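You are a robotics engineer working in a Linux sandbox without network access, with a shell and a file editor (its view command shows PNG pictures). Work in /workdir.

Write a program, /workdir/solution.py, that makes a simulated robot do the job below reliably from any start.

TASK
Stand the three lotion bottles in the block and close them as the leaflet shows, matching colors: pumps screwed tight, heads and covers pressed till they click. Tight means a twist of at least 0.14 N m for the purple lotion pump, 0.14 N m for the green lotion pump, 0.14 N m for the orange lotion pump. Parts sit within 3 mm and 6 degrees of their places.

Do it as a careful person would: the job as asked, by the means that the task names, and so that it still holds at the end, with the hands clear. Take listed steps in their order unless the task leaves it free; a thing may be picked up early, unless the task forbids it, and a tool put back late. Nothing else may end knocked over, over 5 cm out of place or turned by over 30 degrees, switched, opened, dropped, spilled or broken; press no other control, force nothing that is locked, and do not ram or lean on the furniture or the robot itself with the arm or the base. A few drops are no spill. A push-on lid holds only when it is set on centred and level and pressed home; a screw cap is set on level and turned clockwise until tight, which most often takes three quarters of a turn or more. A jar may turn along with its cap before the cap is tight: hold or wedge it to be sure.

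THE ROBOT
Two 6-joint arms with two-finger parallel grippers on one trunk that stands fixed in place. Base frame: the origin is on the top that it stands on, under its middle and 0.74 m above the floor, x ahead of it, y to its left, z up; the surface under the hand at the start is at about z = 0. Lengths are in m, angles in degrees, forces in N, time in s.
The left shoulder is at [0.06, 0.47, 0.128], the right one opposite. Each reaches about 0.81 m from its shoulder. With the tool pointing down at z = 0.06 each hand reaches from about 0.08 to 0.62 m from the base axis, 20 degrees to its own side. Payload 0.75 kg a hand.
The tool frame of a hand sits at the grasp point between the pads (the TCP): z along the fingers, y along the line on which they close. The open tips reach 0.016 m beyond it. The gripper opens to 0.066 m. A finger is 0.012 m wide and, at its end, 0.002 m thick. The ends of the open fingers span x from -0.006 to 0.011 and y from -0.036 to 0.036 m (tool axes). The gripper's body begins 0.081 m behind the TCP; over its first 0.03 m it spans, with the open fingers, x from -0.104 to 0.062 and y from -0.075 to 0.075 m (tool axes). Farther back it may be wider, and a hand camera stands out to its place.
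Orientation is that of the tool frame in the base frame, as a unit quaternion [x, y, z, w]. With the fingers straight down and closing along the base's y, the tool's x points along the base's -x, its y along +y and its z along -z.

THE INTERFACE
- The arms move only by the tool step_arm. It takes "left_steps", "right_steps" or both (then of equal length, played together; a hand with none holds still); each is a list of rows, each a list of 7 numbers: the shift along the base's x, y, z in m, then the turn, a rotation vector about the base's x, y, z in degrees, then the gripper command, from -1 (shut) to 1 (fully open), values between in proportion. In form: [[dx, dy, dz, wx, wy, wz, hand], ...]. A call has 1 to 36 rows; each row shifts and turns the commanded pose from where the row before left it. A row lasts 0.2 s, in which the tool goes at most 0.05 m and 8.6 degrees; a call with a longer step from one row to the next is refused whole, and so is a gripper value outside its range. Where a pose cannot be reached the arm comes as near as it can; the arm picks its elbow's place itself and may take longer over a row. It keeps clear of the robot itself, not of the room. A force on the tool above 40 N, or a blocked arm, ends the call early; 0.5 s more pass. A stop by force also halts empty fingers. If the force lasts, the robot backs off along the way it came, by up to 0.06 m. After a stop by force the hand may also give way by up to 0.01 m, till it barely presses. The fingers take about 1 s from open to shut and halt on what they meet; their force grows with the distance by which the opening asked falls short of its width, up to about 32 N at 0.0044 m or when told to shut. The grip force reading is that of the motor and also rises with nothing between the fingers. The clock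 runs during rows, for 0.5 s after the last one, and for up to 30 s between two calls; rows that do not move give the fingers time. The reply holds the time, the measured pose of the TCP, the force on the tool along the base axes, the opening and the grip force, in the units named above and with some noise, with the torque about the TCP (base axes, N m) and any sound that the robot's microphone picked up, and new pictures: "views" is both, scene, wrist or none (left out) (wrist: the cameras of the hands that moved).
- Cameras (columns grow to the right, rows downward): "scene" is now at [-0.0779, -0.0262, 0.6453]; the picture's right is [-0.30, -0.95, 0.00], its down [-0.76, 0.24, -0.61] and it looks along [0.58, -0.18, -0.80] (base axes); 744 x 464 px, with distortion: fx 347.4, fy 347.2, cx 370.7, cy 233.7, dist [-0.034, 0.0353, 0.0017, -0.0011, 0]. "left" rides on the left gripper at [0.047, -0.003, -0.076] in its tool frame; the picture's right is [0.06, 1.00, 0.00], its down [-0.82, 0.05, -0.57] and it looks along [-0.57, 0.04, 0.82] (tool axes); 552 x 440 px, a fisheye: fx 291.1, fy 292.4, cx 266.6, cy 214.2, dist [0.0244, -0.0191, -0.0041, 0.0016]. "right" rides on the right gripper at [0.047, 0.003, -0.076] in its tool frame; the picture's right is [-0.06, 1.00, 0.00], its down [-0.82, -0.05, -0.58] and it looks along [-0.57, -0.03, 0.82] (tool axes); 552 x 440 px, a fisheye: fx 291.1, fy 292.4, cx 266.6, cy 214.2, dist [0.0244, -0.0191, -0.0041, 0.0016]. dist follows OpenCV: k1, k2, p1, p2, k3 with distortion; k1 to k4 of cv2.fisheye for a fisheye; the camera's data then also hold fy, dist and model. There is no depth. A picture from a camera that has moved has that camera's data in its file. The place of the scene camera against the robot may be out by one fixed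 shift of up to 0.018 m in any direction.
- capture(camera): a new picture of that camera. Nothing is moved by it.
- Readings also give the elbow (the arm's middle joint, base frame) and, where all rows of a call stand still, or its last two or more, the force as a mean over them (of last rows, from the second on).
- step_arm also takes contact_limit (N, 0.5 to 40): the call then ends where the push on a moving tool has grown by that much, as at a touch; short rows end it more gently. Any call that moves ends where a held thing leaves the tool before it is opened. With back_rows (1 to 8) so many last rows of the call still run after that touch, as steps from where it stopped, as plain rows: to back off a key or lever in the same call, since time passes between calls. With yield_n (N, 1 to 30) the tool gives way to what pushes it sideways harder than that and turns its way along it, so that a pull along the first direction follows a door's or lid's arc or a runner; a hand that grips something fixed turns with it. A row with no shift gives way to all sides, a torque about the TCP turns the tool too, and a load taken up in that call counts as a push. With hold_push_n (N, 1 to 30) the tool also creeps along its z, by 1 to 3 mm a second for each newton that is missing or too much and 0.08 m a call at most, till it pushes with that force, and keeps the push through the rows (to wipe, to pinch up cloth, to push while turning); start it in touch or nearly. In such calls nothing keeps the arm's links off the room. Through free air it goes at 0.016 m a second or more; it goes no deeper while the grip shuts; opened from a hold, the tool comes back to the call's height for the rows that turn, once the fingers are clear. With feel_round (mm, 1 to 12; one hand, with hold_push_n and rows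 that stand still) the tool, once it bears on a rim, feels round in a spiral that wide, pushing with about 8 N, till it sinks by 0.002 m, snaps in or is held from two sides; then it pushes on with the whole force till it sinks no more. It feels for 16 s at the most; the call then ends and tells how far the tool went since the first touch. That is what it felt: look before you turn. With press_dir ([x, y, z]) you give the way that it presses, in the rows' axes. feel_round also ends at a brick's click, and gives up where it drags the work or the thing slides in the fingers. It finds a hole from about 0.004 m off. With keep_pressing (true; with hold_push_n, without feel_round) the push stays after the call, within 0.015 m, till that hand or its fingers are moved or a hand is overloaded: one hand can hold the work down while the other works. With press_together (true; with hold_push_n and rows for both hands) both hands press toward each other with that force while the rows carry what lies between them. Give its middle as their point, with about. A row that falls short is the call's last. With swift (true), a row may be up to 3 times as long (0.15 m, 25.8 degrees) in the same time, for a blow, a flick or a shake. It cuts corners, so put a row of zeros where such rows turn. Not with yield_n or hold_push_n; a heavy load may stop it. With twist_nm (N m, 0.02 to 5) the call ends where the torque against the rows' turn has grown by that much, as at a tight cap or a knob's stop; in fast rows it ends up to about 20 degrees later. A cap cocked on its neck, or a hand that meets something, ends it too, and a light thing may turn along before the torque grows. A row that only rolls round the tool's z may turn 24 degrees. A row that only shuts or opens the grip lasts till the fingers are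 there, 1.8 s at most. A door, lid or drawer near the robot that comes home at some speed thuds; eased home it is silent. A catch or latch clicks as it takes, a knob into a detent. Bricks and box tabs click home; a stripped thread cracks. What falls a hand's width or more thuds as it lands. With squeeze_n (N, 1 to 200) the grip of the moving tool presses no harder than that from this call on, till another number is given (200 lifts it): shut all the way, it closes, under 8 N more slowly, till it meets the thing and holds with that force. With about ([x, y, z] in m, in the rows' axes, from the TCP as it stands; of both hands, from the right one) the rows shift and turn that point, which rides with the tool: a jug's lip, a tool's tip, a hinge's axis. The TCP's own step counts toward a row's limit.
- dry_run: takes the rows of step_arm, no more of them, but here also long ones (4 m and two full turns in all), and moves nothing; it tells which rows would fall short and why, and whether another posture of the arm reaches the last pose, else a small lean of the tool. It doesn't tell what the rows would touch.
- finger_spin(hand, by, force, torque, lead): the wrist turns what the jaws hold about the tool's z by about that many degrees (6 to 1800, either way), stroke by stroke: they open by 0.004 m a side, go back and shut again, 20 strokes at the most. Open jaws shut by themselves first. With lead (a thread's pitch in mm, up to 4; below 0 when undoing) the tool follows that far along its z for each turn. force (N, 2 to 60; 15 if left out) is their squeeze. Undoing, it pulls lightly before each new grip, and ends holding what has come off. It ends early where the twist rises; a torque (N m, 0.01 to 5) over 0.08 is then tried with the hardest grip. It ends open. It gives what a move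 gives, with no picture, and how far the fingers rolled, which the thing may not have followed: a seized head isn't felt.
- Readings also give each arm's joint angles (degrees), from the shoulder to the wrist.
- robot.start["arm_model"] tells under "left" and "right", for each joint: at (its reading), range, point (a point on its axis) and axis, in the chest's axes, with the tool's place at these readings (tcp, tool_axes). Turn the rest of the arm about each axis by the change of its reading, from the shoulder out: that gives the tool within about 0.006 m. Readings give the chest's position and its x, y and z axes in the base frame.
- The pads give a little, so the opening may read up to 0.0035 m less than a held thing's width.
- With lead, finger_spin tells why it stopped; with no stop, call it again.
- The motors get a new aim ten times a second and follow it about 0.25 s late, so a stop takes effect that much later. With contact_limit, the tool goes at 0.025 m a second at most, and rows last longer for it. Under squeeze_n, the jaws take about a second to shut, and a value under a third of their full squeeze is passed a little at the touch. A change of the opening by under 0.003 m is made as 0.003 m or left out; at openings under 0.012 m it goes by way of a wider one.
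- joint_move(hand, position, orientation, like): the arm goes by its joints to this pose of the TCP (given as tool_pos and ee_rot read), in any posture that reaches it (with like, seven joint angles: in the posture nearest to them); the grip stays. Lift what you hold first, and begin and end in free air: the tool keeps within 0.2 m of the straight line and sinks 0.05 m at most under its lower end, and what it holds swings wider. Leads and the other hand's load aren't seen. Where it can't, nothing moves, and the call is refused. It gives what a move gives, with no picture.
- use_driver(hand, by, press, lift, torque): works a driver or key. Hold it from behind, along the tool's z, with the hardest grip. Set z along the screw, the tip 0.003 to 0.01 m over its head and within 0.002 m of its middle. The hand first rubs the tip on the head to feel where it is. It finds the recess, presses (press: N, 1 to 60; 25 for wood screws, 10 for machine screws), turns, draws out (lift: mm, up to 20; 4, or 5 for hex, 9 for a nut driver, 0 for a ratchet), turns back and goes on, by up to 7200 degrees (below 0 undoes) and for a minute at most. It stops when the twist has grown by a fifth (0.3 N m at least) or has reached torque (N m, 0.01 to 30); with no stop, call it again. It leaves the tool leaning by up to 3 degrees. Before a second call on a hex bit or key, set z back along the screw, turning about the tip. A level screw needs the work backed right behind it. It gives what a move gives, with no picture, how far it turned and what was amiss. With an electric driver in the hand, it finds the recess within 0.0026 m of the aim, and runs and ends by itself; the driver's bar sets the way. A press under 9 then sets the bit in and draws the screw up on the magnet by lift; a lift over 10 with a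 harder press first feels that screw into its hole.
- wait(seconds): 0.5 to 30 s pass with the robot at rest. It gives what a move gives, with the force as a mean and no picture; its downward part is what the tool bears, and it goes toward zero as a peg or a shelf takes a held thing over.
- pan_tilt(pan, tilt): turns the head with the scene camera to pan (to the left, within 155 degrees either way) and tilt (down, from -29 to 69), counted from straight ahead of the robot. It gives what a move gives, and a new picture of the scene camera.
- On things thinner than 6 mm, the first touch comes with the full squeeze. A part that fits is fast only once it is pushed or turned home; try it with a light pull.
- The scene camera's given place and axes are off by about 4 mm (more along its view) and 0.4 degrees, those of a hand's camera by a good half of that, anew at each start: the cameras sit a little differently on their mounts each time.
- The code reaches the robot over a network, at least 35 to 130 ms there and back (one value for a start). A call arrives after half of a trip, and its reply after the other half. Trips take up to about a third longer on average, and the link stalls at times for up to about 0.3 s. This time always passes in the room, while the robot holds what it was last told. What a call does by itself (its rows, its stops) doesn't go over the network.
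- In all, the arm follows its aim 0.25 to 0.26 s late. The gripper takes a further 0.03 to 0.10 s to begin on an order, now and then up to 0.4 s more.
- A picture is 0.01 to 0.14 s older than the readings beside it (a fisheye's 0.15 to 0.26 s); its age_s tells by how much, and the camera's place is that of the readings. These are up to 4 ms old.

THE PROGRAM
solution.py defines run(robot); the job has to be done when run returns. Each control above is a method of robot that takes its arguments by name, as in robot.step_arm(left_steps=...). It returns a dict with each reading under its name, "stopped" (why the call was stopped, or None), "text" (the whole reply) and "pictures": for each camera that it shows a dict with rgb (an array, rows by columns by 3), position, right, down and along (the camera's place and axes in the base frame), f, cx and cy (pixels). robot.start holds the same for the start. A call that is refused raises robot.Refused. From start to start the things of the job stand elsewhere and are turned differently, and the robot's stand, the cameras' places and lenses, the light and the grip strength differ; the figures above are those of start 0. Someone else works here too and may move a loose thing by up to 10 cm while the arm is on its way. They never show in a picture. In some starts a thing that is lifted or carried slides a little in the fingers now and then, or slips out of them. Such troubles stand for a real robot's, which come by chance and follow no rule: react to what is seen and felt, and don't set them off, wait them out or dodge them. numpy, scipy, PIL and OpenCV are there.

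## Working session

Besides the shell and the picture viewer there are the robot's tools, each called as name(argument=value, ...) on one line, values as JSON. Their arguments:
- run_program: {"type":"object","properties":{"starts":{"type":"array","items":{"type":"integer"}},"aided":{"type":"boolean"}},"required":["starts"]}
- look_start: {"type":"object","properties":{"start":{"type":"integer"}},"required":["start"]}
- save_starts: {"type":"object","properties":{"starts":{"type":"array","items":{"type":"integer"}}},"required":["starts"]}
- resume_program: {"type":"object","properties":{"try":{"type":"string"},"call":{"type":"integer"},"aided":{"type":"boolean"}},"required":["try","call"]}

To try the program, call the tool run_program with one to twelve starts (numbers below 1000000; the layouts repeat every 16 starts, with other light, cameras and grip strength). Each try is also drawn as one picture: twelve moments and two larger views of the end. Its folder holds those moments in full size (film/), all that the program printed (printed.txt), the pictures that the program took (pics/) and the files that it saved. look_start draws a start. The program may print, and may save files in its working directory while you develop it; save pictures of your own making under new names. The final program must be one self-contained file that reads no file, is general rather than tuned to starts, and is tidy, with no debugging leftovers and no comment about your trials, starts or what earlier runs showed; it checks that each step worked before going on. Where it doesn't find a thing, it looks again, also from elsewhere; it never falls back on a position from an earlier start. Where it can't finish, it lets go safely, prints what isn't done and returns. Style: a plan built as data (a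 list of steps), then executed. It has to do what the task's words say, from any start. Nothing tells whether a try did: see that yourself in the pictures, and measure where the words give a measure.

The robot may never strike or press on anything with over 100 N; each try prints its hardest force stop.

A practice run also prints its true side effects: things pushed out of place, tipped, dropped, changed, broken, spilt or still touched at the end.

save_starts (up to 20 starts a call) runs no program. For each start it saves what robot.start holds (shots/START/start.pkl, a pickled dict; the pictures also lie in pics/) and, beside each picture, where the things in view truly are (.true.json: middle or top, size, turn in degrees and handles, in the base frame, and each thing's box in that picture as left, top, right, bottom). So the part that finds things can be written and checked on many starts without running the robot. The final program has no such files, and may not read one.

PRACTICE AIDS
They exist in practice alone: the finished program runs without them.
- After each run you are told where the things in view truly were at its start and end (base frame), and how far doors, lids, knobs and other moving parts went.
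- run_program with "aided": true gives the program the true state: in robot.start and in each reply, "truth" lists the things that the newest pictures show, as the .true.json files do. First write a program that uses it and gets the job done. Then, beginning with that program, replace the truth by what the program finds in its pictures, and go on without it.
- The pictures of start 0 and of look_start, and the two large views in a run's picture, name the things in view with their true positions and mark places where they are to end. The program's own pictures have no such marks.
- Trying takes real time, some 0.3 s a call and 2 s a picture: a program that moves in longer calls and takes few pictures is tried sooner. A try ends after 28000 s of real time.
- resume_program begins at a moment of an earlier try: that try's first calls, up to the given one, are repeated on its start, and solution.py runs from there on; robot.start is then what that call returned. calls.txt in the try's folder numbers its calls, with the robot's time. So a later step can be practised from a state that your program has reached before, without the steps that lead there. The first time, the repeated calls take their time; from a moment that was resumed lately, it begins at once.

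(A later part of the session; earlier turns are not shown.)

```bash
cd /workdir && cat src/c_fixtures.py
```

```text
# ---------------------------------------------------------------- block, board, rack and leaflet

TABLE = box((0.3, 0, -0.1), (1, 1, 0.1003))
BOARD_TOP, BOARD_HALF = 0.010, (0.1592, 0.3292)
POCKET_FLOOR, POCKET_TOP, POCKET_INNER, POCKET_OUTER = 0.0207, 0.0445, 0.02175, 0.0296
POCKETS = {colour: np.array([0.0082, y, POCKET_FLOOR]) for colour, y in zip(COLOURS, (0.085, 0.0, -0.085))}
PATCH_X, PATCH_HALF = -0.0358, (0.009, 0.026)
RACK_TOP = 0.0766
LEAFLET = pose(turn=rot(Y * 26.8 * DEG)) @ pose((0, 0, 0.1485))


def outline_edges(T, half, step, polarity, far_side_only=False):
    """Samples of a rectangle's edges: point, tangent, outward, polarity (+1: brighter outside), flag."""
    rows = []
    for axis, sign in itertools.product((0, 1), (-1, 1)):
        out, tangent = sign * T[:3, axis], T[:3, 1 - axis]
        n = max(2, round(2 * half[1 - axis] / step))
        for s in (np.arange(n) + 0.5) / n * 2 - 1:
            point = T[:3, 3] + out * half[axis] + tangent * s * (half[1 - axis] - 0.002)
            rows.append([*point, *tangent, *out, polarity, far_side_only])
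    return np.array(rows, float)


def block_model():
    edges = [outline_edges(pose((0, 0, POCKET_FLOOR)), (0.0496, 0.1318), 0.008, 0)]
    solids = [box((0, 0, 0.015), (0.0496, 0.1318, 0.0057))]
    wall, rise = (POCKET_OUTER - POCKET_INNER) / 2, (POCKET_TOP - POCKET_FLOOR) / 2
    for floor in POCKETS.values():
        edges += [outline_edges(pose(floor + 2 * rise * Z), [POCKET_OUTER] * 2, 0.005, 1, True),
                  outline_edges(pose(floor), [POCKET_OUTER] * 2, 0.005, 1),
                  outline_edges(pose(floor), [POCKET_INNER] * 2, 0.005, -1),
                  outline_edges(pose((PATCH_X, *floor[1:])), PATCH_HALF, 0.005, 0)]
        for way in (X, -X, Y, -Y):
            half = np.where(way != 0, wall, [POCKET_OUTER, POCKET_OUTER, rise])
            solids.append(box(floor + way * (POCKET_INNER + wall) + rise * Z, half))
    return np.vstack(edges), solids


FIXTURES = {
    "block": block_model(),
    "board": (outline_edges(pose((0, 0, BOARD_TOP)), BOARD_HALF, 0.012, -1),
              [box((0, 0, 0.0004), (*BOARD_HALF, BOARD_TOP))]),
    "rack": (np.vstack([outline_edges(pose((0, 0, RACK_TOP)), (0.115, 0.022), 0.008, 0),
                        outline_edges(pose((0, 0, BOARD_TOP + 0.002)), (0.115, 0.030), 0.012, 0)]),
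             [box((0, 0, RACK_TOP - 0.002), (0.115, 0.022, 0.002)), box((0, 0, 0.011), (0.115, 0.030, 0.0015)),
              box((0.1135, 0, 0.043), (0.002, 0.022, 0.033)), box((-0.1135, 0, 0.043), (0.002, 0.022, 0.033))]),
    "leaflet": (outline_edges(LEAFLET @ pose(turn=rot(Y * 90 * DEG)), (0.1485, 0.21), 0.02, -1),
                [Solid(LEAFLET @ pose((0.02, 0, 0)), np.array([0.022, 0.21, 0.15]))]),
}


def flat_pose(place):
    return pose((place[0], place[1], 0), rot(Z * place[2]))


def place_edges(edges, T):
    turned = (edges[:, :9].reshape(-1, 3, 3) @ T[:3, :3].T).reshape(-1, 9)
    return np.c_[turned[:, :3] + T[:3, 3], turned[:, 3:], edges[:, 9:]]


def image_normals(view, edges):
    uv = view.project(edges[:, :3])
    normals = unit(view.project(edges[:, :3] + 5e-4 * edges[:, 3:6]) - uv)[:, ::-1] * [-1, 1]
    outward = view.project(edges[:, :3] + 5e-4 * edges[:, 6:9]) - uv
    return uv, normals * np.where((outward * normals).sum(1) < 0, -1, 1)[:, None]


def edge_maps(view, size, bins=16):
    """Per direction of rising brightness: how near each pixel is to such an edge."""
    grey = np.sqrt(view.image.mean(2))
    gx, gy = cv2.Sobel(grey, -1, 1, 0) / 8, cv2.Sobel(grey, -1, 0, 1) / 8
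    strength, angle = np.minimum(np.hypot(gx, gy) / 0.35, 1) * view.usable, np.arctan2(gy, gx)
    maps = []
    for k in range(bins):
        near = (strength * np.maximum(np.cos(angle - 2 * np.pi * k / bins), 0) ** 12).astype(np.float32)
        near = cv2.GaussianBlur(cv2.dilate(near, np.ones((size, size))), (0, 0), size / 2)
        maps.append((near - 0.6 * cv2.blur(near, (41, 41))) * view.usable)
    return np.array(maps)


def edge_support(view, maps, uv, normals, polarity):
    bins = len(maps)
    k = np.round(np.arctan2(normals[..., 1], normals[..., 0]) * bins / (2 * np.pi)).astype(int)
    rows = np.clip(uv[..., 1] + 0.5, 0, maps.shape[1] - 1).astype(int)
    columns = np.clip(uv[..., 0] + 0.5, 0, maps.shape[2] - 1).astype(int)
    rising, falling = maps[k % bins, rows, columns], maps[(k + bins // 2) % bins, rows, columns]
    return np.where(polarity > 0, rising, np.where(polarity < 0, falling, np.maximum(rising, falling)))


def search_fixture(view, name, taken=()):
    """The likeliest places (x, y, yaw) of a fixture in an overview picture, best first."""
    maps, edges, cache = edge_maps(view, 3), FIXTURES[name][0][::2], {}
    cell = 0.005
    margin = int(norm(edges[:, :2]).max() / cell) + 2
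    xs, ys = np.arange(0.1, 0.66, cell), np.arange(-0.4, 0.4, cell)
    grid = np.stack(np.meshgrid(xs[0] + cell * np.arange(-margin, len(xs) + margin),
                                ys[0] + cell * np.arange(-margin, len(ys) + margin), indexing="ij"), -1)

    def level(z):
        return np.dstack([grid, np.full(grid.shape[:2], z)])

    def support(edge):
        """How well the picture shows such an edge at each cell of the grid."""
        key = tuple(edge[2:10].round(3))
        if key not in cache:
            rows = np.tile(edge[:9], (grid.size // 2, 1))
            rows[:, :3] = level(edge[2]).reshape(-1, 3)
            found = edge_support(view, maps, *image_normals(view, rows), edge[9])
            found[found > 0] *= view.sees(rows[found > 0, :3], taken)
            cache[key] = found.reshape(grid.shape[:2]).astype(np.float32)
        return cache[key]

    def window(image, offset):
        i, j = np.round(offset[:2] / cell).astype(int) + margin
        return image[i:i + len(xs), j:j + len(ys)]

    patches = {c: view.tint_at(c, view.project(level(POCKET_FLOOR))) for c in COLOURS if name == "block"}
    yaws = np.arange(*{"block": (-180, 180, 3), "leaflet": (-21, 22, 2)}.get(name, (-90, 90, 2))) * DEG
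    scores = np.zeros((len(yaws), len(xs), len(ys)), np.float32)
    for score, yaw in zip(scores, yaws):
        T, rounded = flat_pose((0, 0, yaw)), flat_pose((0, 0, round(yaw * 12 / np.pi) * np.pi / 12))
        for edge, alike in zip(place_edges(edges, T), place_edges(edges, rounded)):
            score += window(support(alike), edge) / len(edges)
        for colour, along in itertools.product(patches, (-0.018, 0, 0.018)):
            score += window(patches[colour], carry(T, [PATCH_X, POCKETS[colour][1] + along, 0])) / 25
    places = []
    for _ in range(5):
        k, i, j = np.unravel_index(scores.argmax(), scores.shape)
        places.append(np.array([xs[i], ys[j], yaws[k]]))
        scores[max(k - 2, 0):k + 3, max(i - 2, 0):i + 3, max(j - 2, 0):j + 3] = -1
    return places


class Calibration:
    """A Kalman filter over the arms' errors and the fixtures' places, fed by edges in pictures.

    Per arm: six joint offsets, a twist of its base and a twist of its camera's mount."""

    ARM = np.r_[np.array([1.5, 1, 1, 4, 3, 4]) * DEG, [0.5 * DEG] * 3, 0.008, 0.008, 0.004,
                [0.25 * DEG] * 3, [0.0025] * 3]
    STRAY = {True: np.repeat([0.08 * DEG, 0.0004], 3), False: np.repeat([1.0 * DEG, 0.014], 3)}
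    START = {"left": 0, "right": 18, **{name: 36 + 3 * i for i, name in enumerate(FIXTURES)}}

    def __init__(self):
        self.x = np.zeros(36 + 3 * len(FIXTURES))
        self.P = np.diag(np.r_[self.ARM, self.ARM, np.ones(3 * len(FIXTURES))] ** 2)
        self.found = []
        self.white = {}

    def errors(self, hand, x=None):
        return (self.x if x is None else x)[self.START[hand]:][:18].reshape(3, 6)

    def base(self, hand, x=None):
        return nudged(pose(SHOULDER[hand]), self.errors(hand, x)[1]) @ pose(-SHOULDER[hand])

    def tool(self, hand, q, x=None):
        return self.base(hand, x) @ forward(hand, q + self.errors(hand, x)[0])

    def joints(self, hand, T):
        return inverse(hand, inv(self.base(hand)) @ T) - self.errors(hand)[0]

    def camera(self, view, x=None):
        if view.camera not in HANDS:
            return view.read
        mount = nudged(np.eye(4), self.errors(view.camera, x)[2])
        return self.tool(view.camera, view.q, x) @ mount @ inv(forward(view.camera, view.q)) @ view.read

    def place(self, name, x=None):
        return flat_pose((self.x if x is None else x)[self.START[name]:])

    def put(self, name, place):
        i = slice(self.START[name], self.START[name] + 3)
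        self.x[i], self.P[i], self.P[:, i] = place, 0, 0
        self.P[i, i] = np.diag([0.01, 0.01, 3 * DEG]) ** 2
        self.found = [n for n in self.found if n != name] + [name]

    def loosen(self, name, shift, turn):
        i = slice(self.START[name], self.START[name] + 3)
        self.P[i, i] += np.diag([shift, shift, turn]) ** 2

    def drift(self, hand):
        """Allows for the play in an arm's joints, and for nudges to block and rack, between two pictures."""
        joints = self.START[hand] + np.arange(6)
        self.P[joints, joints] += (0.02 * DEG) ** 2
        for name in ("block", "rack"):
            self.loosen(name, 0.0003, 0.1 * DEG)

    def solids(self, names=None, x=None):
        return [s.placed(self.place(n, x)) for n in self.found if names is None or n in names
                for s in FIXTURES[n][1]]

    def visible_edges(self, view, x, others):
        """Edge samples in view; the last column holds their fixture's index in the state."""
        names = [n for n in self.found if n != "leaflet"]
        edges = np.vstack([np.insert(place_edges(FIXTURES[n][0], self.place(n, x)), 11, self.START[n], 1)
                           for n in names])
        facing = ((edges[:, :3] - view.eye) * edges[:, 6:9]).sum(1) < 0
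        edges = edges[view.sees(edges[:, :3]) & ~(facing & (edges[:, 10] > 0))]
        return edges[view.sees(edges[:, :3], self.solids(names, x) + list(others))]

    def camera_jacobian(self, view, x):
        """Twist of the camera per unit of each state and of the picture's own stray twist."""
        J = np.c_[np.zeros((6, len(self.x))), np.eye(6)]
        if view.camera in HANDS:
            T = self.camera(view, x)
            for i in self.START[view.camera] + np.arange(18):
                J[:, i] = twist_between(T, self.camera(view, x + 1e-5 * (np.arange(len(x)) == i))) / 1e-5
        return J

    def guesses(self, view, others):
        """Twists of a poorly known camera under which the fixtures' edges line up best."""
        edges = self.visible_edges(view, self.x, others)[::2]
        steps = np.arange(-10.5, 10.6, 1.5) * DEG
        turns = np.array([w for w in itertools.product(steps, repeat=3) if norm(np.array(w)) < 11 * DEG])
        R = Rotation.from_rotvec(turns).as_matrix()
        pivot = carry(view.T, [0, 0.08, -0.07])
        eyes = pivot + R @ (view.eye - pivot)
        uv = view.lens((edges[:, :3] - eyes[:, None]) @ (R @ view.T[:3, :3]))
        normals = image_normals(view, edges)[1]
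        scores = edge_support(view, edge_maps(view, 5), uv, normals, edges[:, 9]).sum(1)
        for _ in range(4):
            i = scores.argmax()
            scores[norm(turns - turns[i]) < 2.7 * DEG] = -np.inf
            yield np.r_[turns[i], eyes[i] - view.eye]

    def align(self, view, guess, reaches, others):
        """Iterated update from one picture: state, covariance, edges and whether each was met."""
        n = len(self.x)
        prior = np.r_[self.x, np.zeros(6)]
        weight = np.diag(np.r_[np.zeros(n), self.STRAY[view.camera in HANDS] ** -2])
        weight[:n, :n] = np.linalg.inv(self.P)
        x, H, met = np.r_[self.x, guess], weight, np.zeros(0, bool)
        for reach in reaches:
            view.T = nudged(self.camera(view, x), x[n:])
            edges = self.visible_edges(view, x, others)
            if len(edges) < 12:
                return prior, self.P, edges, np.zeros(len(edges), bool)

            def weigh(line, change, size):
                wrong = change.sum(2) * edges[:, 9:10] < 0
                return np.minimum(size * np.where(wrong, 0.1, 1), 25) * view.at(view.usable, line)

            uv, normals = image_normals(view, edges)
            offsets, strength = edge_offsets(view, uv, normals, reach, weigh)
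            g, index = view.gradient(edges[:, :3], normals), edges[:, 11].astype(int)
            J = -np.c_[np.cross(edges[:, :3] - view.eye, g), g] @ self.camera_jacobian(view, x)
            rows = np.arange(len(edges))
            J[rows, index], J[rows, index + 1] = g[:, 0], g[:, 1]
            J[rows, index + 2] = g[:, 1] * (edges[:, 0] - x[index]) - g[:, 0] * (edges[:, 1] - x[index + 1])
            step = np.zeros(n + 6)
            for _ in range(3):
                miss = offsets - J @ step
                w = (strength > 4) * np.minimum(strength / 15, 1) / (1 + (miss / (0.3 * reach)) ** 2) ** 2
                w = w / (0.6 * reach) ** 2
                H = J.T @ (J * w[:, None]) + weight
                step += np.linalg.solve(H, J.T @ (w * miss) - weight @ (x + step - prior))
            x, met = x + step, (strength > 4) & (np.abs(offsets - J @ step) < 1)
        view.T = nudged(self.camera(view, x), x[n:])
        return x, np.linalg.inv(H)[:n, :n], edges, met

    def update(self, view, others=(), keep=True):
        """Sets the view's pose from the fixtures in it. Returns the share of edges met, per fixture."""
        view.T = self.camera(view)
        J = self.camera_jacobian(view, self.x)[:, :len(self.x)]
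        doubt = np.sqrt(np.trace((J @ self.P @ J.T)[:3, :3]))
        if doubt > 1.2 * DEG and len(self.visible_edges(view, self.x, others)) > 24:
            tries = [self.align(view, g, (8, 6, 4, 3, 2, 2), others) for g in list(self.guesses(view, others))]
        else:
            wide = view.camera not in HANDS or doubt > 0.4 * DEG
            tries = [self.align(view, np.zeros(6), (8, 6, 4, 3, 2, 2) if wide else (4, 3, 2), others)]
        x, P, edges, met = max(tries, key=lambda t: t[3].sum())
        view.aligned = met.sum() >= 30 and met.mean() > 0.4
        view.T = nudged(self.camera(view, x), x[-6:]) if view.aligned else self.camera(view)
        if view.aligned and keep:
            self.x, self.P = x[:-6], (P + P.T) / 2
        return {n: met[edges[:, 11] == self.START[n]] for n in self.found}

    def balance(self, view):
        """Finds the view's colours, taking the board as white."""
        pixels = view.image[::4, ::4][view.usable[::4, ::4]]
        if "board" in self.found:
            grid = np.array(list(itertools.product(np.linspace(-1, 1, 20), np.linspace(-1, 1, 40), [0])))
            points = carry(self.place("board"), grid * [*BOARD_HALF, 0] * 0.95 + BOARD_TOP * Z)
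            pixels = sample(view.image, view.project(points[view.sees(points)]))
        pixels = pixels[(pixels.min(1) > 90) & (pixels.max(1) < 250) & (pixels.min(1) > 0.7 * pixels.max(1))]
        if len(pixels) > 60:
            self.white[view.camera] = np.median(pixels / pixels.mean(1, keepdims=True), 0)
        view.find_colours(self.white.get(view.camera, np.ones(3)))

    def confirm_fixture(self, view, name):
        """Whether the overview shows a known fixture about where it was."""
        if name not in self.found or name == "leaflet":
            return name in self.found
        if name != "board":
            self.loosen(name, 0.002, DEG)
        return self.update(view, keep=False)[name].mean() > 0.45

    def find_fixture(self, view, name):
        """Searches the overview for a fixture; the candidate whose edges are met best wins."""
        taken = self.solids(["block"]) if name == "rack" else []
        x, P, T, best = self.x.copy(), self.P.copy(), view.T, None
        for place in search_fixture(view, name, taken):
            self.x, self.P = x.copy(), P.copy()
            self.put(name, place)
            if name == "leaflet":
                return True
            met = self.update(view)[name]
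            if view.aligned and (best is None or met.sum() > 1.1 * best[0]):
                best = met.sum(), self.x, self.P, view.T
        _, self.x, self.P, view.T = best or (0, x, P, T)
        if best is None:
            self.found.remove(name)
        return best is not None
```

```bash
cd /workdir && cat src/d_parts.py
```

```text
# ---------------------------------------------------------------- the parts

@dataclass
class Shape:
    """A kind of part. Its z points up when it is assembled; a bottle's label looks along -x."""
    coloured: list
    pale: list
    grips: list  # height on the axis, reach of the finger tips beyond it, width; the first serves to assemble
    squeeze: float = 200

    def __post_init__(self):
        self.solids = self.coloured + self.pale
        self.half, self.round = self.coloured[0].half, self.coloured[0].round
        self.edges = np.vstack([np.insert(solid_edges(s), 13, i, 1) for i, s in enumerate(self.solids)])
        self.balls = self.edges[::3, [0, 1, 2, 12]]
        self.radius = norm(self.balls).max()
        self.bottom, self.top = (self.edges[:, 2] - self.edges[:, 12]).min(), (self.edges[:, 2] + self.edges[:, 12]).max()


def solid_edges(solid):
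    """Samples of the lines that can outline a solid: point, tangent, both faces' normals, rounding."""
    r, _, h = solid.half
    sides, bevel, rows = (24, 0.0005, []) if solid.round else (4, 0.004, [])
    r, h = r - bevel, h - bevel
    for k in range(sides):
        out, along = rot(Z * 2 * np.pi * k / sides).T[:2]
        beside = rot(Z * 2 * np.pi / sides) @ out
        corner, count = unit(out + beside) if solid.round else out + beside, max(2, round(h / 0.002))
        rows += [[*r * corner + z * Z, *Z, *out, *beside] for z in h * (2 * np.arange(count) + 1 - count) / count]
        if r > 0.005 or k % 4 == 0:
            rows += [[*r * out + s * along + end * h * Z, *along, *out, *end * Z] for end in (-1, 1)
                     for s in ([0] if solid.round else np.linspace(-0.9, 0.9, 9) * r)]
    rows = np.array(rows)
    return np.c_[carry(solid.T, rows[:, :3]), rows[:, 3:], np.full(len(rows), bevel)]


SHAPES = {
    "bottle": Shape([box((0, 0, 0), (0.021, 0.021, 0.035)), cylinder(0.011, 0.035, 0.050)], [],
                    [(0.011, 0.010, 0.042)], squeeze=22),
    "pump": Shape([cylinder(0.015, -0.00925, 0.00925), cylinder(0.0125, 0.00925, 0.01525)],
                  [cylinder(0.0035, 0.01525, 0.02775), cylinder(0.005, -0.028, -0.00925),
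                   cylinder(0.002, -0.06725, -0.028)],
                  [(0.0, 0.006, 0.030), (0.0245, 0.006, 0.007), (-0.021, 0.007, 0.010), (-0.04, 0.007, 0.004),
                   (-0.058, 0.007, 0.004)]),
    "head": Shape([cylinder(0.0085, -0.0085, 0.0085)], [], [(0.0005, 0.0055, 0.017)]),
    "cover": Shape([cylinder(0.015, -0.017, 0.017)], [], [(0.002, 0.008, 0.030)]),
}
FLIP = pose(turn=rot(X * np.pi))


@dataclass(eq=False)
class Part:
    colour: str
    kind: str
    T: np.ndarray = None
    quality: float = 0.0
    failures: int = 0
    done: bool = False

    def __str__(self):
        return f"{self.colour} {self.kind}"

    @property
    def shape(self):
        return SHAPES[self.kind]

    @property
    def middle(self):
        return self.T[:3, 3]

    @property
    def upright(self):
        return self.T[2, 2] > np.cos(15 * DEG)

    @property
    def solids(self):
        return [] if self.T is None else [s.placed(self.T) for s in self.shape.solids]


def outline(shape, T, view, solids):
    """The part's visible edge samples: point, tangent, outward, paleness, whether they lie within it."""
    eye, edges = carry(inv(T), view.eye), shape.edges
    sight = unit(eye - edges[:, :3])
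    first, second = (sight * edges[:, 6:9]).sum(1), (sight * edges[:, 9:12]).sum(1)
    pale, sharp = edges[:, 13] >= len(shape.coloured), (edges[:, 6:9] * edges[:, 9:12]).sum(1) < 0.5
    within = sharp & (np.minimum(first, second) > 0.2) & ~pale
    chosen = within | ((first > 0) != (second > 0))
    edges, within, pale, sight = edges[chosen], within[chosen], pale[chosen], sight[chosen]
    between, across = unit(edges[:, 6:9] + edges[:, 9:12]), unit(np.cross(edges[:, 3:6], sight))
    outward = np.where(within[:, None], between, across * np.sign((across * between).sum(1, keepdims=True)))
    points, seen = edges[:, :3] + edges[:, 12:13] * outward, np.ones(len(edges), bool)
    for i, solid in enumerate(shape.solids if len(shape.solids) > 1 else []):
        seen &= ~solid.hides(eye, points) | (edges[:, 13] == i)
        if i < len(shape.coloured):
            within |= solid.hides(eye, points + 0.001 * outward - 0.1 * sight) & (edges[:, 13] != i)
    rows = place_edges(np.c_[points, edges[:, 3:6], outward, pale, within, edges[:, 11:]][seen], T)
    return rows[view.sees(rows[:, :3] + 0.0015 * unit(view.eye - rows[:, :3]), solids)]


def measure(part, T, view, solids, reach):
    """Searches for the part's edges: Jacobian by its twist, offsets (m), strength, resolution, edges."""
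    edges = outline(part.shape, T, view, solids)
    if len(edges) < 6:
        return None
    uv, normals = image_normals(view, edges)
    scale, pale, within = view.pixels_per_metre(T[:3, 3]), edges[:, 9:10] > 0, edges[:, 10:11] > 0

    def weigh(line, change, size):
        inner, outer = (view.tint_at(part.colour, line + k * normals[:, None]) for k in (-1.7, 1.7))
        border = np.maximum(inner - outer, 0) + 0.5 * np.minimum(inner, 0.3) * (outer < 0.5)
        trust = np.where(pale, np.where(change.sum(2) < 0, 0.5, 0.2),
                         np.where(within, 0.4 * ramp(np.maximum(inner, outer), 0, 0.3), border))
        return trust * np.minimum(size / 12, 1) * (1 + size / 100) * view.at(view.usable, line)

    offsets, strength = edge_offsets(view, uv, normals, max(2, round(reach * scale)), weigh)
    g = view.gradient(edges[:, :3], normals)
    size = norm(g)
    g = g / size[:, None]
    return np.c_[np.cross(edges[:, :3] - T[:3, 3], g), g], offsets / size, np.minimum(strength, 1), size, edges


def spread(turn, shift, axes=np.eye(3)):
    """The information matrix of a twist with these deviations (degrees, m) along the given axes."""
    sigma = np.r_[np.broadcast_to(turn, 3) * DEG, np.broadcast_to(shift, 3)]
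    both = np.kron(np.eye(2), axes)
    return both @ np.diag(sigma ** -2) @ both.T


def fit(part, T, views, solids, prior, reaches=(0.005, 0.004, 0.003, 0.002, 0.0015, 0.001)):
    """Fits the part's outline to the views, from T. Returns the pose and how well it fits, 0 to 1."""
    start, quality = T, 0.0
    hiding = [in_the_way(solids, view.eye, T[:3, 3], part.shape.radius + reaches[0]) for view in views]
    for reach in reaches:
        found = [m for view, screens in zip(views, hiding) if (m := measure(part, T, view, screens, reach))]
        if not found:
            return T, 0.0
        J, offsets, strength, scale, edges = (np.concatenate(column) for column in zip(*found))
        width, step, gone = 0.4 * reach + 0.5 / scale, np.zeros(6), twist_between(start, T)
        for _ in range(4):
            miss = offsets - J @ step
            w = strength / (1 + (miss / width) ** 2) ** 2 / (2 * width) ** 2
            step += np.linalg.solve(J.T @ (J * w[:, None]) + prior, J.T @ (w * miss) - prior @ (gone + step))
        T = nudged(T, step)
        met = np.exp(-0.5 * ((offsets - J @ step) / (0.0003 + 0.2 * reach + 0.4 / scale)) ** 2) * strength
        worth = np.where(edges[:, 9:11].any(1), 0.4, 1) * np.minimum(scale, 1500)
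        quality = float(met @ np.minimum(scale, 1500) / (worth.sum() + 4000))
    return T, quality


def best_views(point, views, solids, count):
    """The sharpest views that show the neighbourhood of a point."""
    cloud = point + 0.011 * np.vstack([np.eye(3), -np.eye(3)[:2]])
    worth = [v.sees(cloud, in_the_way(solids, v.eye, point, 0.011)).mean() * v.pixels_per_metre(point) for v in views]
    return [views[i] for i in np.argsort(worth)[::-1][:count] if worth[i] > 100]


def face_colours(T, points, normal, view, solids):
    """The colours at points on a face of a part and this view's worth, which is 0 if it sees them badly."""
    points = carry(T, points)
    facing = unit(view.eye - points.mean(0)) @ T[:3, :3] @ normal
    if facing < 0.25 or not view.sees(points, in_the_way(solids, view.eye, T[:3, 3], 0.04)).all():
        return None, 0.0
    return sample(view.image, view.project(points)), facing ** 2 * view.pixels_per_metre(T[:3, 3]) / 1000


def label_sign(part, T, view, solids):
    """Above 0 if the face along -x of T shows the white label over its coloured foot; and the view's worth."""
    points = [[-0.021, y, z] for z in (0.003, 0.009, 0.015, -0.014, -0.018, -0.022) for y in (-0.009, 0, 0.009)]
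    colours, worth = face_colours(T, points, -X, view, solids)
    if not worth:
        return 0.0, 0.0
    label, foot = (np.median(c / c.mean(1, keepdims=True), 0) / view.white - 1 for c in np.split(colours + 1, 2))
    return 4 * (0.55 - label @ foot / (foot @ foot + 1e-6)), worth


def bore_sign(part, T, view, solids):
    """Above 0 if the end along -z of T is a hollow, unevenly dark, and not a flat face; and the view's worth."""
    points = [rot(Z * k * np.pi / 6) @ [r, 0, -1] * part.shape.half for r in (0.2, 0.45, 0.7) for k in range(12)]
    colours, worth = face_colours(T, points, -Z, view, solids)
    if not worth:
        return 0.0, 0.0
    dark, bright = np.percentile(colours.max(1), [10, 85]) + 2
    body = np.percentile(sample(view.image, view.project(carry(T, 0.7 * part.shape.balls[:, :3]))).max(1), 70) + 2
    return 4 * np.log(bright / dark / 1.3) + 2 * np.log(0.35 * body / dark), worth


def orient(part, views, solids):
    """Turns the part's frame to its label or open end. Returns how clear the choice was."""
    if part.kind == "pump":
        return 1.0
    if part.kind == "bottle":
        options, sign = [part.T @ pose(turn=rot(Z * k * np.pi / 2)) for k in range(4)], label_sign
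    else:
        options, sign = [part.T, part.T @ FLIP], bore_sign
    signs, worths = np.array([[sign(part, T, view, solids) for view in views] for T in options]).transpose(2, 0, 1)
    scores = (np.clip(signs, -1, 1) * worths).sum(1) / (worths.sum(1) + 0.15)
    part.T = options[scores.argmax()]
    return float(np.diff(np.sort(scores))[-1])


VOXEL = 0.005
VOXELS = np.stack(np.meshgrid(np.arange(-0.02, 0.64, VOXEL), np.arange(-0.5, 0.5, VOXEL),
                              np.arange(0.003, 0.15, VOXEL), indexing="ij"), -1).astype(np.float32)


def colour_votes(views, solids):
    """Per colour and voxel: the share of the views that show that colour there."""
    points = VOXELS.reshape(-1, 3)
    hits = np.zeros(len(points), np.float32)
    for view in views:
        strong = (np.max(list(view.tint.values()), 0) > 100) & view.usable
        for i in range(0, len(points), 50000):
            hits[i:i + 50000] += view.at(strong, view.project(points[i:i + 50000]))
    index = np.nonzero(hits >= 2)[0]
    for solid in solids:
        index = index[solid.distance(points[index]) > 0.002]
    tints, weights = np.zeros((2, len(COLOURS), len(index)))
    for view in views:
        uv = view.project(points[index])
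        weight = view.sees(points[index], solids) * np.minimum(view.pixels_per_metre(points[index]) / 1000, 1)
        tint = np.array([view.tint_at(colour, uv) for colour in COLOURS])
        tints += weight * tint
        weights += weight * (1 - 0.8 * (tint.max(0) - tint))
    votes = np.zeros((len(COLOURS), len(points)), np.float32)
    votes[:, index] = ramp(tints / (weights + 0.35), 0.35, 0.75)
    return dict(zip(COLOURS, votes.reshape(-1, *VOXELS.shape[:3])))


def blobs(votes, size, count):
    """The middles of the clearest lumps of about this size in the votes."""
    inner, outer = (ndimage.gaussian_filter(votes, k * size / VOXEL, mode="constant") for k in (0.27, 0.6))
    score = inner - outer
    peaks = np.argwhere((score == ndimage.maximum_filter(score, 5)) & (score > 0.05))
    return [VOXELS[tuple(p)].astype(float) for p in sorted(peaks, key=lambda p: -score[tuple(p)])[:count]]


def support_height(point, solids):
    """The height of the first surface below a point."""
    line = np.linspace(point, point * [1, 1, 0], 200)
    inside = np.min([s.distance(line) for s in solids], 0) < 0
    return line[inside.argmax(), 2] if inside.any() else 0.0


def resting_poses(part, middle, floor):
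    """The ways in which the part may stand or lie near a point, to start a fit from."""
    turns = {"bottle": 8, "pump": 16}.get(part.kind, 4)
    options = [rot(Z * yaw * DEG) for yaw in ((0, 30, 60) if part.kind == "bottle" else (0,))]
    options += [rot(Z * k * np.pi / max(turns / 2, 4)) @ rot(Y * np.pi / 2) for k in range(turns)]
    if part.kind == "pump":
        options += [rot(Z * k * np.pi / 4) @ rot(Y * slope * DEG) for k in range(8) for slope in (78, 123)]
    for R in options:
        height = np.abs(R[2]) @ part.shape.half if abs(R[2, 2]) > 0.9 else part.shape.half[0]
        yield pose(np.r_[middle[:2] - 0.003 * R[:2, 2] * (len(part.shape.solids) > 1), floor + height], R)


def fit_near(part, middle, views, solids):
    """The best pose of the part around a point, in any posture, and its quality."""
    views = best_views(middle, views, solids, 6)
    fits = [fit(part, T, views[:4], solids, spread((1, 1, 6), (0.01, 0.01, 0.0006)), (0.007, 0.005, 0.003))
            for T in resting_poses(part, middle, support_height(middle, solids))]
    fits = [fit(part, T, views, solids, spread(10, 0.01), (0.003, 0.002, 0.0015, 0.001))
            for T, _ in sorted(fits, key=lambda f: -f[1])[:4]]
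    return max(fits, key=lambda f: f[1])


def rests(part, T, solids):
    """Whether the part at T lies on something, neither floating nor sunk in."""
    balls = part.shape.balls
    points = carry(T, balls[:, :3])
    gaps = np.min([s.distance(points) for s in solids], 0) - balls[:, 3]
    lowered = np.min([s.distance(points - 0.003 * Z) for s in solids], 0) - balls[:, 3]
    return ((lowered < 0.001) & (lowered < gaps - 0.002)).any() and np.percentile(gaps, 3) > -0.003


def find_parts(parts, views, solids):
    """Finds each of the parts anywhere on the table; where one is not found, its pose is None."""
    votes, solids = colour_votes(views, solids), [TABLE, *solids]
    sizes = {"bottle": 0.05, "cover": 0.03, "pump": 0.026, "head": 0.017}
    for kind, size in sizes.items():
        for part in (p for p in parts if p.kind == kind):
            part.T, part.quality = None, 0.0
            for middle in blobs(votes[part.colour], size, 6):
                T, quality = fit_near(part, middle, views, solids)
                quality *= 1 if rests(part, T, solids) else 0.6
                if quality > max(part.quality, 0.3):
                    part.T, part.quality = T, quality
                if part.quality > 0.65:
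                    break
            for solid in part.solids:
                votes[part.colour][solid.distance(VOXELS) < 0.005] = 0
            solids += part.solids
```

```bash
cd /workdir && cat src/f_plan.py
```

```text
# ---------------------------------------------------------------- clearance and paths

JOINT_LOW = np.array([-170, -25, 26, -165, 15, -168]) * DEG
JOINT_HIGH = np.array([170, 67, 160, 165, 120, 168]) * DEG
STAND = [cylinder(0.06, 0, 0.7)] + [cylinder(radius, 0, top).placed(pose(SHOULDER[hand] * [1, 1, 0]))
                                    for hand in HANDS for radius, top in ((0.125, 0.025), (0.08, 0.17))]
WALLS = [box((0.3, side * 0.7, 0.5), (1, 0.1, 0.5)) for side in (-1, 1)] + [box((0.82, 0, 0.5), (0.1, 1, 0.5))]
BODY_BALLS = np.array([[x, y, -0.085, 0.018] for x in (-0.01, 0.01) for y in np.linspace(-0.064, 0.064, 6)]
                      + [[0.051, 0, -0.080, 0.017], [0.035, 0, -0.092, 0.016], [-0.055, 0, -0.115, 0.028]]
                      + [[x, y, z, 0.016] for x, z in ((-0.075, -0.103), (-0.098, -0.098), (-0.105, -0.120),
                                                       (-0.08, -0.128)) for y in (-0.013, 0.013)]
                      + [[0, 0, z, 0.042] for z in (-0.125, -0.16, -0.2)])


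@functools.cache
def hand_balls(opening):
    """Balls (x, y, z, radius) in tool axes that outline the hand, with some room to spare."""
    sections, balls = np.array(FINGER_SECTIONS)[::-1], []
    for side, z in itertools.product((-1, 1), np.r_[0.016, 0.012, 0.007, np.arange(0, -0.07, -0.008)]):
        x0, x1, y0, y1 = (np.interp(z, sections[:, 0], column) for column in sections[:, 1:].T)
        spare = np.interp(z, [-0.04, 0.012], [0.002, 0.0003])
        balls += [[x, side * (opening / 2 + y), z, spare] for x in np.linspace(x0, x1, 3) for y in (y0, y1)]
    return np.vstack([balls, BODY_BALLS])


def ball_gaps(T, balls, solids, enough=0.03):
    """For each pose in the stack T: the least gap between the balls, carried by it, and the solids."""
    gaps = np.full(len(T), enough)
    if len(T) == 0:
        return gaps
    groups = np.pad(balls, ((0, -len(balls) % 12), (0, 0)), "edge").reshape(-1, 12, 4)
    middles, turns = groups[..., :3].mean(1), T[:, :3, :3].transpose(0, 2, 1)
    radii = (norm(groups[..., :3] - middles[:, None]) + groups[..., 3]).max(1) + enough
    middles = middles @ turns + T[:, None, :3, 3]
    low, high = middles.min(0) - radii[:, None], middles.max(0) + radii[:, None]
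    for solid in solids:
        extent = np.abs(solid.T[:3, :3]) @ solid.half
        near = np.nonzero(((low < solid.T[:3, 3] + extent) & (high > solid.T[:3, 3] - extent)).all(1))[0]
        if len(near):
            i, k = np.nonzero(solid.distance(middles[:, near]) < radii[near])
            points = groups[near[k], :, :3] @ turns[i] + T[i, None, :3, 3]
            np.minimum.at(gaps, i, (solid.distance(points) - groups[near[k], :, 3]).min(1))
    return gaps


def elbow_of(hand, q):
    heading, slope = SIDE[hand] * q[..., 0], q[..., 1] + CRANK
    way = np.stack([np.cos(heading) * np.sin(slope), np.sin(heading) * np.sin(slope), np.cos(slope)], -1)
    return SHOULDER[hand] + UPPER_ARM * way


def posture_ok(hand, T, q, solids):
    """Which postures keep within the joints' range, with the forearm clear of hand and solids."""
    ok = ((q > JOINT_LOW) & (q < JOINT_HIGH)).all(1)
    elbow, wrist = elbow_of(hand, q[ok]), carry_each(T[ok], -HAND_LENGTH * Z)
    forearm = elbow[:, None] + np.linspace(0, 0.9, 8)[:, None] * (wrist - elbow)[:, None]
    clear = norm(forearm - carry_each(T[ok], np.array([-0.09, 0, -0.117]))[:, None]).min(1) > 0.07
    for solid in solids:
        if solid.T[2, 3] + solid.half.max() > 0.16 and solid is not TABLE:
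            clear &= solid.distance(forearm).min(1) > 0.04
    ok[ok] = clear
    return ok


def arm_solids(hand, T):
    """Solids that hold an arm whose tool is at T."""
    joints = [SHOULDER[hand], np.nan_to_num(elbow_of(hand, inverse(hand, T))), carry(T, -HAND_LENGTH * Z)]
    limbs = [cylinder(0.05, -0.03, norm(b - a) + 0.03).placed(pose(a, turn_onto(Z, unit(b - a))))
             for a, b in zip(joints, joints[1:])]
    return limbs + [box((-0.025, 0, -0.11), (0.095, 0.08, 0.045)).placed(T), box((0, 0, -0.025), (0.03, 0.065, 0.042)).placed(T)]


def joint_path(hand, a, b):
    """Joint angles from a to b, spaced to be played as rows, slower near both ends."""
    sweep = max(np.abs(b - a).max(), np.abs(b - a)[[1, 2, 4]].sum() / 2)
    step = twist_between(forward(hand, a), forward(hand, b))
    n = int(max(norm(step[3:]) / 0.03, norm(step[:3]) / (7 * DEG), sweep / (7 * DEG))) + 2
    share = np.arange(1, n + 1) / n
    return a + (share - 0.08 * np.sin(2 * np.pi * share))[:, None] * (b - a)


def waypoints(hand, q, chance):
    """Postures by which the hand may get away from q: higher, drawn back, or nearer to a raised rest."""
    T, rest = forward(hand, q), np.r_[np.clip(q[0], 20 * DEG, 75 * DEG), 0, 75 * DEG, 0, 75 * DEG, q[5]]
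    lifted = [shifted(T, up * Z) @ pose(-back * Z) for up in (0, 0.025, 0.05, 0.09, 0.15) for back in (0, 0.03, 0.07)]
    share = chance.uniform(0, 1, (60, 1))
    blends = q + share * (rest - q + chance.normal(0, DEG, (60, 6)) * [20, 10, 15, 15, 15, 25])
    found = np.vstack([q, inverse(hand, np.array(lifted[1:])), blends])
    return found[np.isfinite(found).all(1)]


def free_path(arm, goal, balls, solids, chance, margin):
    """A short joint path to the goal, over two waypoints, that keeps the balls clear of the solids."""
    tools = np.array([arm.calibration.tool(arm.hand, q) for q in (arm.q, goal)])
    end_gaps = ball_gaps(tools, balls, solids)
    first, last = waypoints(arm.hand, arm.q, chance), waypoints(arm.hand, goal, chance)
    nodes = np.vstack([first, last])

    @functools.cache
    def leg(i, j):
        """The path between two nodes, or None if it is not clear."""
        if i == j:
            return nodes[:0]
        path = joint_path(arm.hand, nodes[i], nodes[j])
        postures = np.vstack([path, (path + np.vstack([nodes[i], path[:-1]])) / 2])
        T = np.array([arm.calibration.tool(arm.hand, q) for q in postures])
        away = norm(T[:, None, :3, 3] - tools[:, :3, 3])
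        needed = np.minimum((end_gaps - 0.003 + 8 * margin * away).min(1), margin)
        ok = (posture_ok(arm.hand, T, postures, solids) | (away[:, 0] < 0.03)).all()
        return path if ok and (ball_gaps(T, balls, solids) >= needed).all() else None

    n = len(first)
    lengths = norm((nodes[:, None] - nodes) * [1, 1, 0.8, 0.4, 0.4, 0.2]) + 0.05 * (1 - np.eye(len(nodes)))
    totals = lengths[0, :n, None] + lengths[:n, n:] + lengths[n:, n]
    for _ in range(300):
        i, j = np.unravel_index(totals.argmin(), totals.shape)
        if leg(0, i) is None:
            totals[i] = np.inf
        elif leg(n + j, n) is None:
            totals[:, j] = np.inf
        elif leg(i, n + j) is None:
            totals[i] += 0.06
            totals[:, j] += 0.06
            totals[i, j] = np.inf
        else:
            return np.vstack([leg(0, i), leg(i, n + j), leg(n + j, n)])
    return None


# ---------------------------------------------------------------- grasps, and routes by way of regrasps

PAD_MIDDLE, TIP_REACH = 0.0027, 0.016
CAMERA, SIGHT = np.array([0.047, 0, -0.076]), unit(np.array([-0.57, 0, 0.82]))
ANGLES = np.arange(-180, 180, 7.5) * DEG
STATIONS = ((0.22, 0.0), (0.24, 0.09), (0.24, -0.09), (0.24, 0.2), (0.18, -0.2))


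@dataclass
class Site:
    """A pose in which a part rests, and the shifts, each from there, by which it is lifted out."""
    T: np.ndarray
    way_out: np.ndarray
    lean: float = 61 * DEG
    seat: bool = False


@dataclass
class Grasp:
    hand: str
    tool: np.ndarray
    width: float
    opening: float
    cost: float


def grasp_pose(grip, turn, lean):
    """The tool in a part's axes."""
    return pose(grip[0] * Z, downward(turn, lean)) @ pose((-PAD_MIDDLE, 0, grip[1] - TIP_REACH))


@functools.cache
def holds_of(kind):
    """The ways in which a part can sit in the fingers: the tool in the part's axes, and the width."""
    shape, tools, widths = SHAPES[kind], [], []
    for grip in shape.grips:
        poses = np.array([grasp_pose(grip, turn, lean) for turn in ANGLES[::48 if shape.round else 12] for lean in ANGLES])
        tools += list(poses[ball_gaps(poses, hand_balls(grip[2] + 0.002), shape.solids) > 0])
        widths += [grip[2]] * (len(tools) - len(widths))
    return np.array(tools), np.array(widths)


def withdrawn(shape, tool, share=1.0):
    """The tool drawn back along its fingers until it is clear of the part."""
    height, depth, _ = shape.grips[0]
    return tool @ pose(-share * max(shape.top - height + depth + 0.016, 0.04) * Z)


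def about_axis(shape):
    """The turns about its axis that leave a part as it is."""
    return np.array([pose(turn=rot(Z * turn)) for turn in (ANGLES if shape.round else [0])])


def discomfort(q):
    """A cost for postures near the joints' limits or the end of the arm's reach."""
    margin = np.minimum(q - JOINT_LOW, JOINT_HIGH - q)
    return 0.3 * (ramp(margin, 14 * DEG, 0) ** 2).sum(1) + 0.04 * q[:, 3] ** 2 + 0.01 * q[:, 5] ** 2


class Planner:
    """Plans the hands' poses for one part among the other solids; `chance` varies its choices."""

    def __init__(self, calibration, part, obstacles, parked, chance=None):
        self.calibration, self.part, self.shape = calibration, part, part.shape
        self.obstacles, self.parked, self.chance = obstacles, parked, chance
        self.board = calibration.solids(["board"])[0]
        self.solids = [TABLE, self.board, *obstacles]
        self.holds, self.widths = holds_of(part.kind)
        self.main = self.widths == self.widths[0]

    def gaps(self, stages, opening):
        """The hand's clearance along each column of poses; that of its tips counts threefold."""
        balls, tools = hand_balls(round(opening, 4)), stages.reshape(-1, 4, 4)
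        tips, rest = balls[balls[:, 2] >= 0], balls[balls[:, 2] < 0]
        gaps = np.minimum(3 * ball_gaps(tools, tips, self.solids, 0.003), ball_gaps(tools, rest, self.solids, 0.009))
        return gaps.reshape(stages.shape[:2]).min(0)

    def reach(self, hand, stages):
        """The discomfort of running through each column of tool poses; infinite where the arm cannot."""
        ok, cost, last = np.ones(stages.shape[1], bool), np.zeros(stages.shape[1]), None
        for tools in stages:
            q = self.calibration.joints(hand, tools)
            ok[ok] = posture_ok(hand, tools[ok], q[ok], self.obstacles + self.parked[hand])
            ok &= last is None or np.abs(q - last).max(1) < 50 * DEG
            cost, last = np.fmax(cost, discomfort(q)), q
        return np.where(ok, cost, np.inf)

    def rate(self, site, tools, width):
        """Per hand and tool pose: the cost of taking or leaving the part at a site, and the opening to use."""
        lean, roll = np.arccos(np.clip(-tools[:, 2, 2], -1, 1)), np.abs(tools[:, 2, 1])
        index = np.nonzero((lean < site.lean) & (roll < 0.51))[0]
        stages = np.array([withdrawn(self.shape, tools), tools, *(tools + pose(s) - np.eye(4) for s in site.way_out)])
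        costs = np.full((2, len(tools)), np.inf)
        costs[:, index] = [self.reach(hand, stages[:, index]) for hand in HANDS]
        index = index[np.isfinite(costs[:, index]).any(0)]
        carried = self.gaps(stages[1:, index], width)
        crowding, openings = np.full(len(tools), np.inf), np.zeros(len(tools))
        for play, extra in ((0.018, 0), (0.012, 0.05), (0.007, 0.3)):
            undecided = (crowding[index] > extra + 0.05) & (carried > -0.002)
            index, carried = index[undecided], carried[undecided]
            back, at = stages[:2, index]
            gap = np.minimum(carried, self.gaps(np.array([at, 0.4 * back + 0.6 * at, back]), width + play))
            cost = np.where(gap > -0.002, extra + 1.2 * (1 - gap / 0.009) ** 2, np.inf)
            openings[index[cost < crowding[index]]] = width + play
            crowding[index] = np.minimum(crowding[index], cost)
        costs += crowding + 2 * roll ** 2 + (0.6 if site.seat else 0.25) * (lean / site.lean) ** 2
        return costs + (0 if self.chance is None else self.chance.uniform(0, 0.8, costs.shape)), openings

    def choose(self, site, tools, width, hands=HANDS):
        """The best of the tool poses at a site."""
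        costs, openings = self.rate(site, tools, width)
        costs[[hand not in hands for hand in HANDS]] = np.inf
        h, i = np.unravel_index(costs.argmin(), costs.shape)
        return Grasp(HANDS[h], tools[i], width, openings[i], costs[h, i])

    def release(self, hold, site):
        """The best way to leave the held part at a site."""
        return self.choose(site, site.T @ about_axis(self.shape) @ inv(hold.grip), hold.width, [hold.arm.hand])

    def starts(self):
        """The part's present pose, with each way out that is free."""
        T = self.part.T
        if self.shape.round and abs(T[2, 2]) < 0.95:
            T = T @ pose(turn=rot(Z * np.arctan2(T[2, 1], T[2, 0])))
        allowed = min(ball_gaps(T[None], self.shape.balls, self.obstacles)[0], 0.001) - 0.0015

        def free(*corners):
            shifts = np.vstack([np.linspace(a, b, 12) for a, b in zip((0 * Z, *corners), corners)])
            return ball_gaps(np.array([shifted(T, s) for s in shifts]), self.shape.balls, self.obstacles).min() > allowed

        if self.part.upright or free(0.09 * Z):
            return [Site(T, np.array([max(0.035, self.part.upright * (0.003 - self.shape.bottom)) * Z]))]
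        sites = []
        for turn in ANGLES[::6]:
            slides = [rot(Z * turn) @ [slide, 0, 0.008] for slide in (0.012, 0.024, 0.036, 0.05, 0.07, 0.09, 0.11)]
            slides = [s for s in slides if free(0.008 * Z, s, s + 0.08 * Z)]
            sites += [Site(T, np.array([0.008 * Z, s, s + 0.02 * Z])) for s in slides[:2]]
        return sites

    def stations(self):
        """Free, level spots where the part may be set down, in each useful posture."""
        grid = np.array(list(itertools.product(np.arange(0.1, 0.3, 0.01), np.arange(-0.28, 0.281, 0.01), [0])))
        room = np.min([solid.distance(grid + 0.026 * Z) for solid in self.obstacles], 0)
        on_board = np.all([self.board.distance(grid + 0.03 * way) < 0 for way in (X, -X, Y, -Y)], 0)
        level = on_board | (self.board.distance(grid) > 0.04)
        R = self.part.T[:3, :3]
        side = np.abs(R[2, :2]).argmax()
        lying = rot(Y * np.pi / 2) if self.shape.round else turn_onto(R[:, side] * np.sign(R[2, side]), Z) @ R
        postures = [] if self.part.kind == "pump" else [(np.eye(3), self.shape.half[2])]
        if self.part.kind == "pump" or not self.part.upright:
            postures.append((lying, self.shape.half[0]))
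        sites = []
        for anchor, (R, height) in itertools.product(STATIONS, postures):
            i = np.where(level, np.minimum(room, 0.07) - 0.25 * norm(grid[:, :2] - anchor), -1).argmax()
            place = grid[i] + (height + BOARD_TOP * on_board[i] + 0.0004) * Z
            poses = np.array([pose(place, rot(Z * turn) @ R) for turn in ANGLES[::48 if self.shape.round and R[2, 2] > 0.5 else 4]])
            sites += [Site(T, np.array([0.035 * Z])) for T in poses[ball_gaps(poses, self.shape.balls, self.obstacles) > 0.012]]
        return sites

    def options(self, site, wanted):
        """Per hand and wanted hold: the cost of the best grasp at a site, and that grasp."""
        costs, grasps = np.full((2, len(self.holds)), np.inf), {}
        for width in set(self.widths[wanted]):
            index = np.nonzero(wanted & (self.widths == width))[0]
            tools = site.T @ about_axis(self.shape)[::2 if abs(site.T[2, 2]) > 0.95 else 1] @ self.holds[index, None]
            rated, openings = self.rate(site, tools.reshape(-1, 4, 4), width)
            rated, openings = rated.reshape(2, *tools.shape[:2]), openings.reshape(tools.shape[:2])
            costs[:, index] = rated.min(2) + 0.3 * ~self.main[index]
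            for h, i in np.argwhere(np.isfinite(costs[:, index])):
                j = rated[h, i].argmin()
                grasps[h * len(self.holds) + index[i]] = Grasp(HANDS[h], tools[i, j], width, openings[i, j], rated[h, i, j])
        return costs.ravel(), grasps

    def pickups(self):
        return [(site, self.options(site, self.main | (abs(site.T[2, 2]) < 0.7))) for site in self.starts()]

    @property
    def difficulty(self):
        """The cost of the easiest grasp of the part where it is."""
        return min([costs.min() for _, (costs, _) in self.pickups] + [9])

    def route(self, seat, direct=True):
        """The first leg of the cheapest route to the seat: the site to leave, the grasp, the site to go to."""
        if self.difficulty >= 9:
            raise Trouble(f"no hand can take the {self.part}")
        sites, options = map(list, zip((seat, self.options(seat, self.main)), *self.pickups))
        starts = slice(1, len(sites))
        usable = np.isfinite([costs for costs, _ in options[starts]]).reshape(-1, len(self.holds)).any(0)
        if not direct or min((costs + options[0][0]).min() for costs, _ in options[starts]) > 1.1:
            sites += self.stations()
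            options += [self.options(site, self.main | usable) for site in sites[starts.stop:]]
        costs = np.array([costs for costs, _ in options])
        legs = np.array([1 + (row + costs).min(1) for row in costs])
        legs[:, starts] = np.inf
        legs[starts, 0] += 0 if direct else np.inf
        remaining = np.r_[0, np.full(len(sites) - 1, np.inf)]
        for _ in range(3):
            remaining = np.minimum(remaining, (legs + remaining).min(1))
        totals = legs[starts] + remaining
        if not np.isfinite(totals).any():
            raise Trouble(f"there is no way to bring the {self.part} to its place")
        a, b = np.unravel_index(totals.argmin(), totals.shape)
        return sites[1 + a], options[1 + a][1][(costs[1 + a] + costs[b]).argmin()], sites[b]

    def stroke(self):
        """The hand, and the longest run of tool poses, for turning the part clockwise about its axis."""
        site, best = Site(pose(self.part.middle), np.array([0 * Z])), (-np.inf, None, None)
        for lean in np.array([0, 5, -5, 10, -10, 18]) * DEG:
            tools = site.T @ about_axis(self.shape)[::-1] @ grasp_pose(self.shape.grips[0], 0, lean)
            ends, clear = self.rate(site, tools, self.widths[0])[0], self.gaps(tools[None], self.widths[0] + 0.016) > 0.006
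            for hand, end in zip(HANDS, ends):
                cost, q = np.where(clear, self.reach(hand, tools[None]), np.inf), self.calibration.joints(hand, tools)
                for first, count in itertools.product(np.nonzero(np.isfinite(end))[0], (9, 13, 19, 25, 33)):
                    run = (first + np.arange(count)) % len(tools)
                    worth = count / 33 - cost[run].max() - 0.3 * end[first] - 3 * abs(lean)
                    if worth > best[0] and np.abs(np.diff(q[run], axis=0)).max() < 20 * DEG:
                        best = worth, hand, tools[run]
        if best[1] is None:
            raise Trouble(f"no hand can turn the {self.part}")
        return best[1:]

    def viewpoint(self, side):
        """The hand and tool pose whose camera shows the part best from the given direction."""
        turns = [downward(yaw, lean * DEG) for yaw in ANGLES[::2] for lean in (-15, 0, 15, 30, 42)]
        tools = np.array([pose(self.part.middle - R @ (distance * SIGHT + CAMERA), R)
                          for R in turns for distance in (0.16, 0.2, 0.25)])
        eyes = carry_each(tools, CAMERA)
        clear = ball_gaps(tools, hand_balls(FULL_OPENING), self.solids + self.part.solids) > 0.02
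        for solid in self.obstacles:
            clear &= ~solid.hides(self.part.middle, eyes)
        worth = unit(eyes - self.part.middle) @ side - 2 * norm(eyes - self.part.middle)
        worth = np.where(clear, worth - 0.3 * np.array([self.reach(hand, tools[None]) for hand in HANDS]), -np.inf)
        if not np.isfinite(worth).any():
            raise Trouble(f"no camera can look at the {self.part}")
        h, i = np.unravel_index(worth.argmax(), worth.shape)
        return HANDS[h], tools[i]
```

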